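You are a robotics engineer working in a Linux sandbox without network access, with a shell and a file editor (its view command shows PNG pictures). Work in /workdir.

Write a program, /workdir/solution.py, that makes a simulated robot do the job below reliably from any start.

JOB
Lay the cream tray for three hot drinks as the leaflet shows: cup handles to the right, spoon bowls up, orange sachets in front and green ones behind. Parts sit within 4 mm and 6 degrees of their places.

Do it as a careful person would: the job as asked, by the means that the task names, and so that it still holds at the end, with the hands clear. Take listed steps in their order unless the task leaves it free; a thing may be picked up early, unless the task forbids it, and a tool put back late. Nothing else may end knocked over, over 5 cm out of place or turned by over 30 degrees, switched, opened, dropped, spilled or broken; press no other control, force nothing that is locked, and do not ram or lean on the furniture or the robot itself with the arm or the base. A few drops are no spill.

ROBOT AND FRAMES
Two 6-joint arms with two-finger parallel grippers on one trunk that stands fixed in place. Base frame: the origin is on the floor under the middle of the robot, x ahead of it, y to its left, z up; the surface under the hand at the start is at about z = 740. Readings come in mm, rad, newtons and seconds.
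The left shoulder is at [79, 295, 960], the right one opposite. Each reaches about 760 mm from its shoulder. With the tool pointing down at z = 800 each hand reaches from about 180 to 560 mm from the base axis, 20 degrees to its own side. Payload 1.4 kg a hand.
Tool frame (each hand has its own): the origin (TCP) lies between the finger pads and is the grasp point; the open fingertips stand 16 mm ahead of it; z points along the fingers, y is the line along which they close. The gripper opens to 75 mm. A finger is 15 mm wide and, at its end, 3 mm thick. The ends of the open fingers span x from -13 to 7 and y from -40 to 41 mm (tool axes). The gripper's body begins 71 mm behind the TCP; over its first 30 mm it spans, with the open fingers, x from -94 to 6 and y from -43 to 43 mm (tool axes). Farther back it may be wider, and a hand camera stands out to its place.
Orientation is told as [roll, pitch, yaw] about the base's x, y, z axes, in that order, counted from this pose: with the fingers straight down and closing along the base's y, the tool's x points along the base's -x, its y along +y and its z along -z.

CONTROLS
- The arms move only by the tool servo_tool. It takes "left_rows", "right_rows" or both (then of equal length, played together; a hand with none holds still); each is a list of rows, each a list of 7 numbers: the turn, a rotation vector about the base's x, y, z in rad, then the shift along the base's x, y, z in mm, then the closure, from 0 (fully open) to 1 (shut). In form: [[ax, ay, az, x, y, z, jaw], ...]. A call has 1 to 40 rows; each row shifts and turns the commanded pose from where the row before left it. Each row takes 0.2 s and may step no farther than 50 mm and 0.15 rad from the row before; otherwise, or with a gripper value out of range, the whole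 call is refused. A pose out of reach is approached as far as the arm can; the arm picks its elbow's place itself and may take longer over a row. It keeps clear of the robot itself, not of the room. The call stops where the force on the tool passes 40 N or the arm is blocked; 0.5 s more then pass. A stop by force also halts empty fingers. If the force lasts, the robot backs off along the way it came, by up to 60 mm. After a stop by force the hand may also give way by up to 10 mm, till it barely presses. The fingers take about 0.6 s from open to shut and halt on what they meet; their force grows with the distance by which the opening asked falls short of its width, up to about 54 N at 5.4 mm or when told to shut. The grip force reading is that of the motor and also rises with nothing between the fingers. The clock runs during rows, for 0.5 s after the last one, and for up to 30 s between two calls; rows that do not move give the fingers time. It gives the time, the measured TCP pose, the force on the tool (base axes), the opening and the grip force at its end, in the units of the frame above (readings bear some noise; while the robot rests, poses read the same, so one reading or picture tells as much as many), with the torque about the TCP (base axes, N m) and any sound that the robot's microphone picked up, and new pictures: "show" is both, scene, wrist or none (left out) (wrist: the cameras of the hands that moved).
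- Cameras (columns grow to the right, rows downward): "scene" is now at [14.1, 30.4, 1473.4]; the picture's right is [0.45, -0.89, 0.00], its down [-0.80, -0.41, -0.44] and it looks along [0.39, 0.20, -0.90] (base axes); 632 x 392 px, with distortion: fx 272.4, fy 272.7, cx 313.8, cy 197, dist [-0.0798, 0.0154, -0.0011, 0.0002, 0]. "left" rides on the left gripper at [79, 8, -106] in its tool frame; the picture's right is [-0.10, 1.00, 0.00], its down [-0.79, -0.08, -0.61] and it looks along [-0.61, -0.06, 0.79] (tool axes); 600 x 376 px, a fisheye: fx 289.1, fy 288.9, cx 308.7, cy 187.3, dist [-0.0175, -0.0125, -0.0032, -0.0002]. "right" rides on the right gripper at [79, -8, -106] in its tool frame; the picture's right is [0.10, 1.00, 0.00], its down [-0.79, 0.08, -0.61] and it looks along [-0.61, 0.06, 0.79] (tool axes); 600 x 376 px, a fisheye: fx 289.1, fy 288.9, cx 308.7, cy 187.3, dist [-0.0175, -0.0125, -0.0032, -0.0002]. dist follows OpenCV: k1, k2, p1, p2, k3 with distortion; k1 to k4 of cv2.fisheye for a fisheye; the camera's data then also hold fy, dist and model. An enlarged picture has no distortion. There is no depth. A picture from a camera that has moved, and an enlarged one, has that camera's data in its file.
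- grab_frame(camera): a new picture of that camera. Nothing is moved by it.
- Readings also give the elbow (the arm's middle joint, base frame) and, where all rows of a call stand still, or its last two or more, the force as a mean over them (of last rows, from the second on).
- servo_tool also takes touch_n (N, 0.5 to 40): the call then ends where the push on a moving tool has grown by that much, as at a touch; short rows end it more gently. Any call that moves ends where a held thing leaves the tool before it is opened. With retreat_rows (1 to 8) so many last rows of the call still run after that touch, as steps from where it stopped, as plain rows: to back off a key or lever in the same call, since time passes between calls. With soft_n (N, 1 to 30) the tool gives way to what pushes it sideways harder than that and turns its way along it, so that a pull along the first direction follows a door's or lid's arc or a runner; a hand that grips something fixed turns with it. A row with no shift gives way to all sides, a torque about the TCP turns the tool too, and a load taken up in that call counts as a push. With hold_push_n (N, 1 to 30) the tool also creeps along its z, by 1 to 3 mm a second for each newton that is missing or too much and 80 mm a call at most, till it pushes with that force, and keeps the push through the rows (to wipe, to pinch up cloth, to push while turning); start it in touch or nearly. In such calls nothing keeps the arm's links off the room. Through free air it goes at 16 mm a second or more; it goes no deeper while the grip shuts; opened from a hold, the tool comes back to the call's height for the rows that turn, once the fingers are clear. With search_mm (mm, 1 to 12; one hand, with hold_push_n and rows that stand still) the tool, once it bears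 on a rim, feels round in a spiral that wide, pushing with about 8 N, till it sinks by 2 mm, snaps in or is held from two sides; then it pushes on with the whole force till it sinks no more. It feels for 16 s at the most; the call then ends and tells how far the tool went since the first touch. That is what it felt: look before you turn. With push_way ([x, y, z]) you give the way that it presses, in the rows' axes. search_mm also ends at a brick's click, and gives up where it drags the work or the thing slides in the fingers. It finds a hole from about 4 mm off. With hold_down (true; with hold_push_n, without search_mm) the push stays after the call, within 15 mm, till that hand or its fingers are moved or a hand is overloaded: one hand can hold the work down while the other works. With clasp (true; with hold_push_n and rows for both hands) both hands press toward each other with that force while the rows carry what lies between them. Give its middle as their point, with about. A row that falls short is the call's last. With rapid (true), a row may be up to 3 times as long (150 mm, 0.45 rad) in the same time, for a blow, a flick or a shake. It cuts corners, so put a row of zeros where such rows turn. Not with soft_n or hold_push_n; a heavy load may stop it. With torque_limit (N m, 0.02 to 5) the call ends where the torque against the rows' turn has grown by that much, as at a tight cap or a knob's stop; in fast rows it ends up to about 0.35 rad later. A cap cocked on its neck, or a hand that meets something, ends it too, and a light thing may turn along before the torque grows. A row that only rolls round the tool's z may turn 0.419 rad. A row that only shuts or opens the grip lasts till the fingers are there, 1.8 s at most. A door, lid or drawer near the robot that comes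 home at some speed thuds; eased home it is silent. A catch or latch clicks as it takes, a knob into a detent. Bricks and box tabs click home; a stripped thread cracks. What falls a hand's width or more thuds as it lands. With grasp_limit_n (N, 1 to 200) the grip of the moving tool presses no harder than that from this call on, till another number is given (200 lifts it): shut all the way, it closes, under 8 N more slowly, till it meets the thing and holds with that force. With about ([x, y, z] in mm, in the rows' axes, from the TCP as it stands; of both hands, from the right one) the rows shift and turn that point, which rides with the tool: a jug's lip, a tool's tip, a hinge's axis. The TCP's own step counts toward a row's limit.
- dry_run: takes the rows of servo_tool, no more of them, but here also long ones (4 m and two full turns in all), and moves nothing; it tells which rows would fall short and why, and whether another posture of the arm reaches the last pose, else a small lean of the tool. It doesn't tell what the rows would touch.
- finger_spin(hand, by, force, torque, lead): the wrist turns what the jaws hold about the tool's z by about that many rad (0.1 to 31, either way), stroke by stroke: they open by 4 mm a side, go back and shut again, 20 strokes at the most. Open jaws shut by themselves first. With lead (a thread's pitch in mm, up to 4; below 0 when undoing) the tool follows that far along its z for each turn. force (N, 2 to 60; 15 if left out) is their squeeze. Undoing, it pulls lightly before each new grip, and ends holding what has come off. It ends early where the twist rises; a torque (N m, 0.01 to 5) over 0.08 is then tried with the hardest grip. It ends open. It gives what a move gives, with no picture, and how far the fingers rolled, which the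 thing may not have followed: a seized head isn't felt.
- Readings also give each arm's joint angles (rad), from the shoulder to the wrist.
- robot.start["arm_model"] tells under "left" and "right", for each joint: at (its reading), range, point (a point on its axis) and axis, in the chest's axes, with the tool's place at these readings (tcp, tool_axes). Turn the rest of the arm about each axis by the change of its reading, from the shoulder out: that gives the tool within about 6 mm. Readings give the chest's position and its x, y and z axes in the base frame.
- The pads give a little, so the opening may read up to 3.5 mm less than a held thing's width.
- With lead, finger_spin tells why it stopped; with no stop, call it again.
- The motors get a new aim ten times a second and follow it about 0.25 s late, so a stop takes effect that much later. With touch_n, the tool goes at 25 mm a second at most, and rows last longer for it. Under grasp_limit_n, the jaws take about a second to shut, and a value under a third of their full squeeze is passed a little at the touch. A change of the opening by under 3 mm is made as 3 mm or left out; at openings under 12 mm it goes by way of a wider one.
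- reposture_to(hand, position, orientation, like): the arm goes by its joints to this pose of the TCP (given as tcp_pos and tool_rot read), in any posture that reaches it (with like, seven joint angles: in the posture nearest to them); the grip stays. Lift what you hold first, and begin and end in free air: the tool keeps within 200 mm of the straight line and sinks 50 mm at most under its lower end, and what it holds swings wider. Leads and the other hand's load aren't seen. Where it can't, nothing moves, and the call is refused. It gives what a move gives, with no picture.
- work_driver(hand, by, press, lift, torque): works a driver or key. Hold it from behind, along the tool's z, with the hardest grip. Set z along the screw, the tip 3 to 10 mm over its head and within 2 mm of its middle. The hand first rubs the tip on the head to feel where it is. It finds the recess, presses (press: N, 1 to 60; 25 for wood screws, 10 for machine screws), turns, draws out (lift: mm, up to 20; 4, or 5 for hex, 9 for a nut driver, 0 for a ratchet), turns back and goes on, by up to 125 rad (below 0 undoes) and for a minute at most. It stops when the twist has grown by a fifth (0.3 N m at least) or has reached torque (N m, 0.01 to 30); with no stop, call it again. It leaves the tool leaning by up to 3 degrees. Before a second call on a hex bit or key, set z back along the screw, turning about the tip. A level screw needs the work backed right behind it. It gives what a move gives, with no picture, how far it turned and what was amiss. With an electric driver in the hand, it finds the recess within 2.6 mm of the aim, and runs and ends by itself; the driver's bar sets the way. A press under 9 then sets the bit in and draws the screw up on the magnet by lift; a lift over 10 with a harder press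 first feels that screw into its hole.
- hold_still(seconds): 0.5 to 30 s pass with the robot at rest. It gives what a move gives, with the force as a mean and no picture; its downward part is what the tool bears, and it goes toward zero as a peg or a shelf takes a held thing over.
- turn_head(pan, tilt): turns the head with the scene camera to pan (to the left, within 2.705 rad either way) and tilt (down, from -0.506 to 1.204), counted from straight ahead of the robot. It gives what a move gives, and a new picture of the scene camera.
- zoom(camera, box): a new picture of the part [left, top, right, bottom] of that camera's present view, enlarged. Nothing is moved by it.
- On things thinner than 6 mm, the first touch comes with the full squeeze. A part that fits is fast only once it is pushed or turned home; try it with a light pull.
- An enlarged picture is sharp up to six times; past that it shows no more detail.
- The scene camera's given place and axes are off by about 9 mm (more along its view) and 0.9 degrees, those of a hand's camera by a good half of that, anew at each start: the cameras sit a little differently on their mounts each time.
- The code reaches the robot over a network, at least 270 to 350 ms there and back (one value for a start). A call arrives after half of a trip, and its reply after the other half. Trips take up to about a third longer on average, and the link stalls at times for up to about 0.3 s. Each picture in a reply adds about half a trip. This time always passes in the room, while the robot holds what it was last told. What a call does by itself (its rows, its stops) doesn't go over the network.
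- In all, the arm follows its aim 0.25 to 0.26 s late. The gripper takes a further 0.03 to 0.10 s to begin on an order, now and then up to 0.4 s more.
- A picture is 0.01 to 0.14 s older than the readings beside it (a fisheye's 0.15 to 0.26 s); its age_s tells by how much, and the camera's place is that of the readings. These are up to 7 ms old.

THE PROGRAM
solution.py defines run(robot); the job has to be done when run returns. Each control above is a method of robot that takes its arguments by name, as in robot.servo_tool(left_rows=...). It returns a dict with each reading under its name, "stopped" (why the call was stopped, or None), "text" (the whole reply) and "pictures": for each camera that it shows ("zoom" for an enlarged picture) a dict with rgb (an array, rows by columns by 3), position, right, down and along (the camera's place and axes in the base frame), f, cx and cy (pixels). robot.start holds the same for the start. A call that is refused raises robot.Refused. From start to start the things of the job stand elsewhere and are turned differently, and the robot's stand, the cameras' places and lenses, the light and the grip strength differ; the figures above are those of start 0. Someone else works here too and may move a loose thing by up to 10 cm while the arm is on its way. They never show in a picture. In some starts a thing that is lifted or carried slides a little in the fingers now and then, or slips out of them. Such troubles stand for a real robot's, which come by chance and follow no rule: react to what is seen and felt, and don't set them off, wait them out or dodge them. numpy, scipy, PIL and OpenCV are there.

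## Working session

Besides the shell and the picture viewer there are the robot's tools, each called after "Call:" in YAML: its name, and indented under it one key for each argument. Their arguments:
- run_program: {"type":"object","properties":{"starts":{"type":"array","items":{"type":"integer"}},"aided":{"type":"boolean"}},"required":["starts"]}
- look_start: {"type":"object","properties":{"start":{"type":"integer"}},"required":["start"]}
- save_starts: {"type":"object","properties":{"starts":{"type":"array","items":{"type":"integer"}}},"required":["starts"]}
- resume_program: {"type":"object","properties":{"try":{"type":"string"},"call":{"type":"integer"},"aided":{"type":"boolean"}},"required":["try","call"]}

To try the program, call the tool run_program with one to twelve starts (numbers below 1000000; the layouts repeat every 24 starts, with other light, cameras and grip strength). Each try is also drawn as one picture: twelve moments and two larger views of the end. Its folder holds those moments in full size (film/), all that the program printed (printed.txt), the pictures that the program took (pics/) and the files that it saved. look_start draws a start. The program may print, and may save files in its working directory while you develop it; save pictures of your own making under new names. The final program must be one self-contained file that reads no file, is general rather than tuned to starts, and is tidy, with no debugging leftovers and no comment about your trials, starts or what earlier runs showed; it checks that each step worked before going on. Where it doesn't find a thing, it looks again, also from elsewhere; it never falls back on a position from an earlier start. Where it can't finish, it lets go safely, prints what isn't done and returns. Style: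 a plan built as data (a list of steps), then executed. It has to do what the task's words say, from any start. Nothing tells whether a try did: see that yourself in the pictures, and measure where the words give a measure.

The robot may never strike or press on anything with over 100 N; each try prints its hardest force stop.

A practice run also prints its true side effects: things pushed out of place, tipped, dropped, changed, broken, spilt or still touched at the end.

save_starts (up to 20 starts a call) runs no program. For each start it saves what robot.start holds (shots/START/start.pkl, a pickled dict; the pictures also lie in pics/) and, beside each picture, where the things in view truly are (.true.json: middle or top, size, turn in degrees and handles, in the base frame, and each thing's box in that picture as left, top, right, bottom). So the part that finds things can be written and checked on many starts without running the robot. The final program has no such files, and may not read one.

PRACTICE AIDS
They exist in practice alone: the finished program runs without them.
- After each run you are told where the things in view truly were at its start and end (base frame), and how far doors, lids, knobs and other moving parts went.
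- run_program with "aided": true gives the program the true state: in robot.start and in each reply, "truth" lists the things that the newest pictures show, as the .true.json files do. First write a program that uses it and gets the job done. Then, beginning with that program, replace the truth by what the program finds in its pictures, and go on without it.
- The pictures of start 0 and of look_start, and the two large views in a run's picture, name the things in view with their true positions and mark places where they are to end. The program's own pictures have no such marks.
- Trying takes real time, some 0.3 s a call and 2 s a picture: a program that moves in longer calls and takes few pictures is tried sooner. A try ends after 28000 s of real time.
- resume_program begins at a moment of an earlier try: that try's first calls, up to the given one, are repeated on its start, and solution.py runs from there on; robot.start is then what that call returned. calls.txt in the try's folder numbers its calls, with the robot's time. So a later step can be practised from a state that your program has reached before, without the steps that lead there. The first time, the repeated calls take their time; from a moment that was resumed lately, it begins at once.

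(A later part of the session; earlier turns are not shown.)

```bash
cd /workdir; ls; ls dev src runs | head -100; wc -l src/*.py
```

```text
__pycache__
dev
m.png
m0.png
m1.png
m2.png
m3.png
mont.py
old
pics
runs
shots
solution.py
src
start0
summ.py
dev:
S.pkl
armfit.py
base0.py
build.sh
cache
campos.pkl
crop.py
e.py
ed.py
fake.py
fingercal.py
kin0.py
lib.py
pp.py
r_a.py
r_trk.py
shape.py
t.py
t1.py
t2.py
t3.py
t4.py
t5.py
t6.py
tail.py
traycal.py
x_geo.py
x_sur.py
x_trk.py

runs:
003_start1
004_start1
005_start1
006_start1
007_start14
007_start18
007_start6
008_start1
009_start1
009_start6
010_start0
010_start2
010_start3
010_start7
011_start1
011_start10
011_start11
011_start12
011_start3
011_start4
011_start5
011_start6
011_start7
011_start8
011_start9
012_start13
012_start14
012_start15
012_start16
012_start17
012_start18
012_start19
012_start20
012_start21
012_start22
012_start23
013_start0
014_start0
015_start0
015_start5
016_start18
016_start2

src:
a_geom.py
b_arm.py
c_view.py
d_shapes.py
e_world.py
f_plan.py
g_skills.py
h_run.py
   91 src/a_geom.py
  272 src/b_arm.py
  254 src/c_view.py
  438 src/d_shapes.py
  372 src/e_world.py
  263 src/f_plan.py
  141 src/g_skills.py
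   97 src/h_run.py
 1928 total
```

```bash
cd /workdir; cat src/a_geom.py src/b_arm.py
```

```text
from dataclasses import dataclass
from heapq import heappop, heappush
from itertools import product

import cv2
import numpy as np
from scipy.linalg import block_diag
from scipy.ndimage import maximum_filter
from scipy.spatial.distance import cdist
from scipy.spatial.transform import Rotation

# ------------------------------------------------------------------ geometry
# Poses are 4 x 4 matrices, lengths are in mm.

X, Y, Z = np.eye(3)
DEG = np.pi / 180


def unit(v):
    v = np.asarray(v, float)
    return v / np.maximum(np.linalg.norm(v, axis=-1, keepdims=True), 1e-9)


def pose(position=(0, 0, 0), rotation=None):
    T = np.zeros(np.shape(position)[:-1] + (4, 4)) + np.eye(4)
    T[..., :3, 3] = position
    if rotation is not None:
        T[..., :3, :3] = rotation
    return T


def rotvec_matrix(v):
    return cv2.Rodrigues(np.asarray(v, float))[0]


def rotvec(R):
    return Rotation.from_matrix(R[:3, :3]).as_rotvec()


def shift(x=0.0, y=0.0, z=0.0):
    return pose((x, y, z))


def turn(axis, degrees):
    return pose(rotation=rotvec_matrix(axis * degrees * DEG))


def inverse(T):
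    return pose(-T[:3, :3].T @ T[:3, 3], T[:3, :3].T)


def apply(T, points):
    points = np.asarray(points, float)
    return points @ np.swapaxes(T[..., :3, :3], -1, -2) + (T[..., None, :3, 3] if points.ndim > 1 else T[..., :3, 3])


def nudged(T, delta):
    """T shifted by delta[:3] (mm) and turned about its own origin by delta[3:] (degrees), in outer axes."""
    return pose(T[:3, 3] + delta[:3], rotvec_matrix(np.asarray(delta[3:]) * DEG) @ T[:3, :3])


def difference(A, B):
    """The delta for which nudged(B, delta) is A."""
    return np.r_[A[:3, 3] - B[:3, 3], rotvec(A[:3, :3] @ B[:3, :3].T) / DEG]


def yaw_of(T):
    return np.arctan2(T[1, 0] - T[0, 1], T[0, 0] + T[1, 1]) / DEG


def tilt_of(T):
    return np.arccos(np.clip(T[2, 2], -1, 1)) / DEG


def wrap(degrees, period=360.0):
    return (degrees + period / 2) % period - period / 2


def upright(x, y, z, yaw=0.0):
    return shift(x, y, z) @ turn(Z, yaw)


def norm(v):
    return float(np.linalg.norm(v))

def note(*words):
    pass

def record(*things):
    pass


# ------------------------------------------------------------------ arm kinematics

DOWN = pose(rotation=np.diag([-1.0, 1.0, -1.0]))
LIMITS = np.array([[-2.3, 2.3], [-1.45, 1.97], [0.5, 2.95], [-1.46, 1.46], [0.3, 2.84], [-1.98, 1.98]])
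UPPER_ARM, FOREARM, FOREARM_BEND, WRIST_LINK = 264.0, np.hypot(60, 245), np.arctan2(60, 245), 74.0
WRIST_IN_TOOL = np.array([-44.0, 0.0, -166.3])

LINK_MASSES = ((1, (80, 0, 1090), 1.2), (2, (50, 0, 1350), 1.0), (3, (0, 0, 1520), 0.45), (4, (20, -10, 1543), 0.4),
               (5, (25, -80, 1543), 0.7))
ARM_SPHERES = {0: [(70, 0, 930, 55)],
               1: [(80, 0, z, 48) for z in range(970, 1230, 42)],
               2: [(70, 0, 1240, 52), (25, 0, 1280, 45)] + [(20, 0, z, 40) for z in range(1315, 1480, 38)],
               3: [(-5, 0, 1505, 36), (-35, 0, 1543, 38)],
               4: [(20, 0, 1543, 38)]}


def hand_spheres(width, side):
    """Spheres (x, y, z, radius) that fill the gripper and its camera, in the tool frame."""
    balls = []
    for z, back, thickness in ((14, -6, 3), (9, -10, 4), (3, -15, 5.2), (-4, -21, 6.2), (-12, -29, 7.6), (-21, -37, 11),
                               (-31, -46, 15), (-42, -62, 20), (-56, -92, 23.5)):
        r = thickness / 2
        for x in np.linspace(back + r, 6.3 - r, int(np.ceil((6.3 - back) / max(5, thickness))) + (z < -25)):
            balls += [(x, s * (width / 2 + r), z, r) for s in (1, -1)]
    balls += [(x, y, -76, 15) for x in np.linspace(-82, -7, 5) for y in np.linspace(-29, 29, 4)]
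    balls += [(-44, 0, z, 31) for z in (-103, -130)] + [(-82, 0, -98, 16)]
    balls += [(x, 0, -119, 11) for x in range(-5, 70, 16)] + [(83, 8 * side, -119, 24)]
    return np.array(balls, float)


def moved_spheres(T, spheres):
    centres = apply(T, spheres[:, :3])
    return np.concatenate([centres, np.broadcast_to(spheres[:, 3:], centres[..., :1].shape)], -1)


class Chain:
    """Forward and closed-form inverse kinematics of one arm; side is 1 for the left one, -1 for the right."""

    def __init__(self, side):
        self.side = side
        self.points = np.array([[60, 0, 919], [80, 0, 960], [80, 0, 1224], [20, 0, 1469], [20, 0, 1543],
                                [20, 0, 1543]]) + 300.0 * side * Y
        self.axes = np.array([-side * Z, Y, Y, Y, -side * X, Y])
        self.generators = [np.cross(np.eye(3), axis) for axis in self.axes]
        self.rest = pose((64, 133.7 * side, 1543), np.array([X, -side * Z, side * Y]))

    def links(self, q):
        """The motion of each link from its place at zero angles, for angles (..., 6)."""
        T, moves = np.eye(4), []
        for i, (point, K) in enumerate(zip(self.points, self.generators)):
            angle = np.asarray(q)[..., i, None, None]
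            R = np.eye(3) + np.sin(angle) * K + (1 - np.cos(angle)) * (K @ K)
            T = T @ pose(point - R @ point, R)
            moves.append(T)
        return moves

    def tool(self, q):
        return self.links(q)[-1] @ self.rest

    def spheres(self, q):
        """Spheres (x, y, z, radius) that fill the arm up to the wrist."""
        moves = self.links(q)
        return np.concatenate([moved_spheres(moves[link], np.array(balls, float) + [0, 300 * self.side, 0, 0])
                               for link, balls in ARM_SPHERES.items()], -2)

    def weight_torques(self, q):
        moves, torques = self.links(q), np.zeros(np.shape(q))
        for link, centre, mass in LINK_MASSES:
            at = apply(moves[link], np.multiply(centre, [1, self.side, 1]) + 300 * self.side * Y)
            for j in range(1, link + 1):
                lever, axis = (at - apply(moves[j], self.points[j])) / 1000, moves[j][..., :3, :3] @ self.axes[j]
                torques[..., j] += 9.81 * mass * (axis[..., 1] * lever[..., 0] - axis[..., 0] * lever[..., 1])
        return torques

    def joints(self, T):
        """Joint angles for tool poses (..., 4, 4); for one out of reach the elbow is straight."""
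        R, s = T[..., :3, :3], self.side
        wrist = T[..., :3, 3] + R @ WRIST_IN_TOOL - [60, 300 * s, 960]
        heading = np.arctan2(wrist[..., 1], wrist[..., 0])
        out = np.stack([np.cos(heading), np.sin(heading), 0 * heading], -1)
        across = np.cross(Z, out)
        z = R[..., 2]
        z_out = (z * out).sum(-1)
        pitch = np.arctan2(z_out, z[..., 2]) % (2 * np.pi)
        yaw = np.arctan2(np.hypot(z_out, z[..., 2]), -s * (z * across).sum(-1))
        r = (wrist * out).sum(-1) - 20 - WRIST_LINK * np.sin(pitch)
        h = wrist[..., 2] - WRIST_LINK * np.cos(pitch)
        span = np.hypot(r, h)
        bend = np.arccos(np.clip((span ** 2 - UPPER_ARM ** 2 - FOREARM ** 2) / (2 * UPPER_ARM * FOREARM), -1, 1))
        shoulder = np.arctan2(r, h) - np.arctan2(FOREARM * np.sin(bend), UPPER_ARM + FOREARM * np.cos(bend))
        elbow = bend + FOREARM_BEND
        x0 = np.cos(pitch)[..., None] * out - np.sin(pitch)[..., None] * Z
        roll = -s * np.arctan2((R[..., 0] * np.cross(z, x0)).sum(-1), (R[..., 0] * x0).sum(-1))
        return np.stack([-s * heading, shoulder, elbow, pitch - shoulder - elbow, yaw, roll], -1)


# The readings come from the motors. What lies between them and the true hand is estimated from the hand camera:
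# joint offsets, place of the arm's base, camera mount, sag under weight, backlash, and a rest that fades with motion.
OFFSET, BASE, MOUNT, SAG, BACKLASH, REST = (slice(6 * i, 6 * i + 6) for i in range(6))
ERROR_MEAN = np.r_[np.zeros(18), 0, 0.02, 0.09, 0.35, 0.3, 0, -.09, -.05, 0, -.05, -.11, -.12, np.zeros(6)]
REST_SPREAD = np.array([0.7, 0.7, 0.6, 0.12, 0.12, 0.14])
ERROR_SPREAD = np.r_[1.0, 1.2, 1.2, 2.5, 2.0, 2.5, 12, 12, 5, 0.6, 0.7, 0.8, 5, 5, 5, 0.2, 0.15, 0.2,
                     1e-3, 0.05, 0.08, 0.25, 0.4, 0.1, np.full(6, 0.04), REST_SPREAD]
FULL_OPENING = 75.0


class Trouble(Exception):
    """Something did not go as planned."""


class Arm:
    """One arm: its readings, the estimate of where its hand truly is, and its motions."""

    def __init__(self, robot, name):
        self.robot, self.name = robot, name
        self.side = 1 if name == "left" else -1
        self.chain = Chain(self.side)
        s = self.side
        self.drawn_mount = pose((79.5, 8 * s, -106), Rotation.from_matrix(
            np.array([[-.098 * s, .995, 0], [-.788, -.078 * s, -.611], [-.608, -.06 * s, .792]]).T).as_matrix())
        self.errors, self.covariance = ERROR_MEAN.copy(), np.diag(ERROR_SPREAD ** 2)
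        self.q, self.play = None, np.zeros(6)
        self.held, self.grip, self.first_grip = None, None, None
        self.read(robot.start)
        self.command = self.reading.copy()
        self.closure = float(np.clip(1 - self.width / FULL_OPENING, 0, 1))

    def read(self, reply):
        name = self.name
        rotation = Rotation.from_euler("xyz", reply[name + "_tool_rot"]).as_matrix()
        self.reading = pose(reply[name + "_tcp_pos"], rotation) @ DOWN
        self.width = float(reply[name + "_grip_width"])
        self.force = np.array(reply[name + "_wrist_force"], float)
        q = np.delete(np.array(reply[name + "_joint angles"], float), 2)
        if self.q is not None:
            self.play = np.clip(self.play + (q - self.q) / 0.004, -1, 1)
            keep = np.ones(len(self.errors))
            keep[REST] = np.exp(-norm(q - self.q) / 0.6)
            self.errors *= keep
            self.covariance *= np.outer(keep, keep)
            self.covariance[REST, REST] += np.diag((1 - keep[REST] ** 2) * REST_SPREAD ** 2)
        self.q = q
        self.update()

    def update(self):
        self.tool = self.true_pose(self.errors, self.chain.weight_torques(self.q))
        if self.held:
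            self.held.pose = self.tool @ self.grip

    def base(self, errors):
        foot = shift(60, 300 * self.side, 960)
        return nudged(foot, errors[BASE]) @ inverse(foot)

    def bending(self, errors, torques):
        return DEG * (errors[OFFSET] + errors[SAG] * torques + errors[BACKLASH] * self.play)

    def true_pose(self, errors, torques):
        T = self.base(errors) @ self.chain.tool(self.q + self.bending(errors, torques))
        return nudged(T @ inverse(self.chain.tool(self.q)) @ self.reading, errors[REST])

    def angles(self, T):
        """The angles that the motors read when the tool truly is at these poses."""
        q = self.chain.joints(inverse(self.base(self.errors)) @ T)
        return q - self.bending(self.errors, self.chain.weight_torques(q))

    def tool_at(self, q):
        return self.base(self.errors) @ self.chain.tool(q + self.bending(self.errors, self.chain.weight_torques(q)))

    @property
    def mount(self):
        return nudged(self.drawn_mount, self.errors[MOUNT])

    def spheres(self, tool=None):
        """Spheres that fill the arm and the hand as they stand."""
        tool = self.tool if tool is None else tool
        return np.vstack([self.chain.spheres(self.chain.joints(tool)),
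                          moved_spheres(tool, hand_spheres(self.width, self.side))])

    def as_read(self, target):
        """The pose that the motors read when the tool truly is at the target."""
        return self.chain.tool(self.angles(nudged(target, -self.errors[REST])))

    def camera_belief(self):
        """The camera's estimated pose, and how it depends on the error parameters."""
        torques = self.chain.weight_torques(self.q)

        def camera(e):
            return self.true_pose(e, torques) @ nudged(self.drawn_mount, e[MOUNT])
        C = camera(self.errors)
        steps = 0.01 * np.eye(len(self.errors))
        return C, np.array([difference(camera(self.errors + d), C) / 0.01 for d in steps]).T

    def learn(self, jacobian, mean, covariance):
        """Take in what a fit found about a quantity that depends on the error parameters as the jacobian tells."""
        before = jacobian @ self.covariance @ jacobian.T
        gain = self.covariance @ jacobian.T @ np.linalg.inv(before)
        self.errors = self.errors + gain @ mean
        self.covariance = self.covariance - gain @ (before - covariance) @ gain.T
        self.update()

    def play_rows(self, commands, rest=1, **options):
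        """Lead the commanded pose through these poses, one row each."""
        commands = list(commands)
        commands += [commands[-1] if commands else self.command] * rest
        for first in range(0, len(commands), 40):
            rows = []
            for T in commands[first:first + 40]:
                d = difference(T, self.command)
                rows.append([float(v) for v in (*d[3:] * DEG, *d[:3], self.closure)])
                self.command = T
            reply = self.robot.servo_tool(**{self.name + "_rows": rows}, **options)
            self.read(reply)
            short = [v for k, v in reply.items() if k.startswith(self.name + " hand") and isinstance(v, str)]
            if reply["stopped"] or short:
                self.command = self.reading.copy()
                raise Trouble(f"the {self.name} arm stopped: {reply['stopped'] or short[0]}")
        return reply

    def follow(self, poses, pace, rest=1, **options):
        """Lead the commanded pose along these poses at up to pace mm a row, easing in and out."""
        poses = [self.command, *poses]
        gaps = [difference(b, a) for a, b in zip(poses, poses[1:])]
        turns = np.abs(np.diff(self.chain.joints(np.array(poses)), axis=0)).max(1)
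        lengths = [max(norm(d[:3]), 6 * norm(d[3:]), 200 * a, 1e-6) for d, a in zip(gaps, turns)]
        marks, speeds = np.r_[0, np.cumsum(lengths)], np.zeros(0)
        while speeds.sum() * pace < marks[-1]:
            rising = np.arange(len(speeds) + 1) + 1
            speeds = np.minimum(1, np.minimum(rising, rising[::-1]) / 3)
        commands = []
        for s in np.cumsum(speeds) / speeds.sum() * marks[-1]:
            i = min(np.searchsorted(marks, s) - 1, len(gaps) - 1)
            commands.append(nudged(poses[i], gaps[i] * (s - marks[i]) / lengths[i]))
        self.play_rows(commands, rest, **options)

    def swing(self, postures, pace=36.0):
        """Go through these angles of the motors, all joints together."""
        postures = [self.chain.joints(self.command), *postures]
        self.follow(self.chain.tool(np.vstack([np.linspace(a, b, 13)[1:] for a, b in zip(postures, postures[1:])])), pace)

    def miss(self, target, point=(0, 0, 0)):
        """What this point of the tool still lacks of its place when the tool is at the target."""
        return difference(target @ shift(*point), self.tool @ shift(*point))

    def step(self, target, pace=10.0):
        """The soft joints trail their command: move and turn it on by what the tool still lacks of the target."""
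        self.follow([nudged(self.command, difference(self.as_read(target), self.as_read(self.tool)))], pace)

    def creep(self, target, start, end, stride, point=(0, 0, 0), gain=(0.6, 0.6, 0.6)):
        """Follow target(s) from start to end in short steps, each of which makes up for part of the point's miss.

        The turn is left alone: the wrist's joints stick and slip when they are told to make small moves.
        """
        marks = np.linspace(start, end, max(int(np.ceil(abs(end - start) / stride)), 1) + 1)
        for a, b in zip(marks, marks[1:]):
            move = difference(target(b), target(a)) + np.r_[gain * self.miss(target(a), point)[:3], 0, 0, 0]
            self.follow([nudged(self.command, move)], max(6.0, stride))

    def settle(self, target, point=(0, 0, 0), within=0.7):
        for _ in range(4):
            if norm(self.miss(target, point)[:3] * [1, 1, 0.5]) > within:
                self.creep(lambda _: target, 0, 0, 1, point)

    def open_to(self, width, rise=0.0):
        self.closure = float(np.clip(1 - width / FULL_OPENING, 0, 1))
        if abs(self.width - width) > 2:
            self.play_rows([self.command, shift(z=rise) @ self.command], 1)

    def squeeze(self, newtons):
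        self.closure = 1.0
        self.play_rows([], 5, grasp_limit_n=newtons)
```

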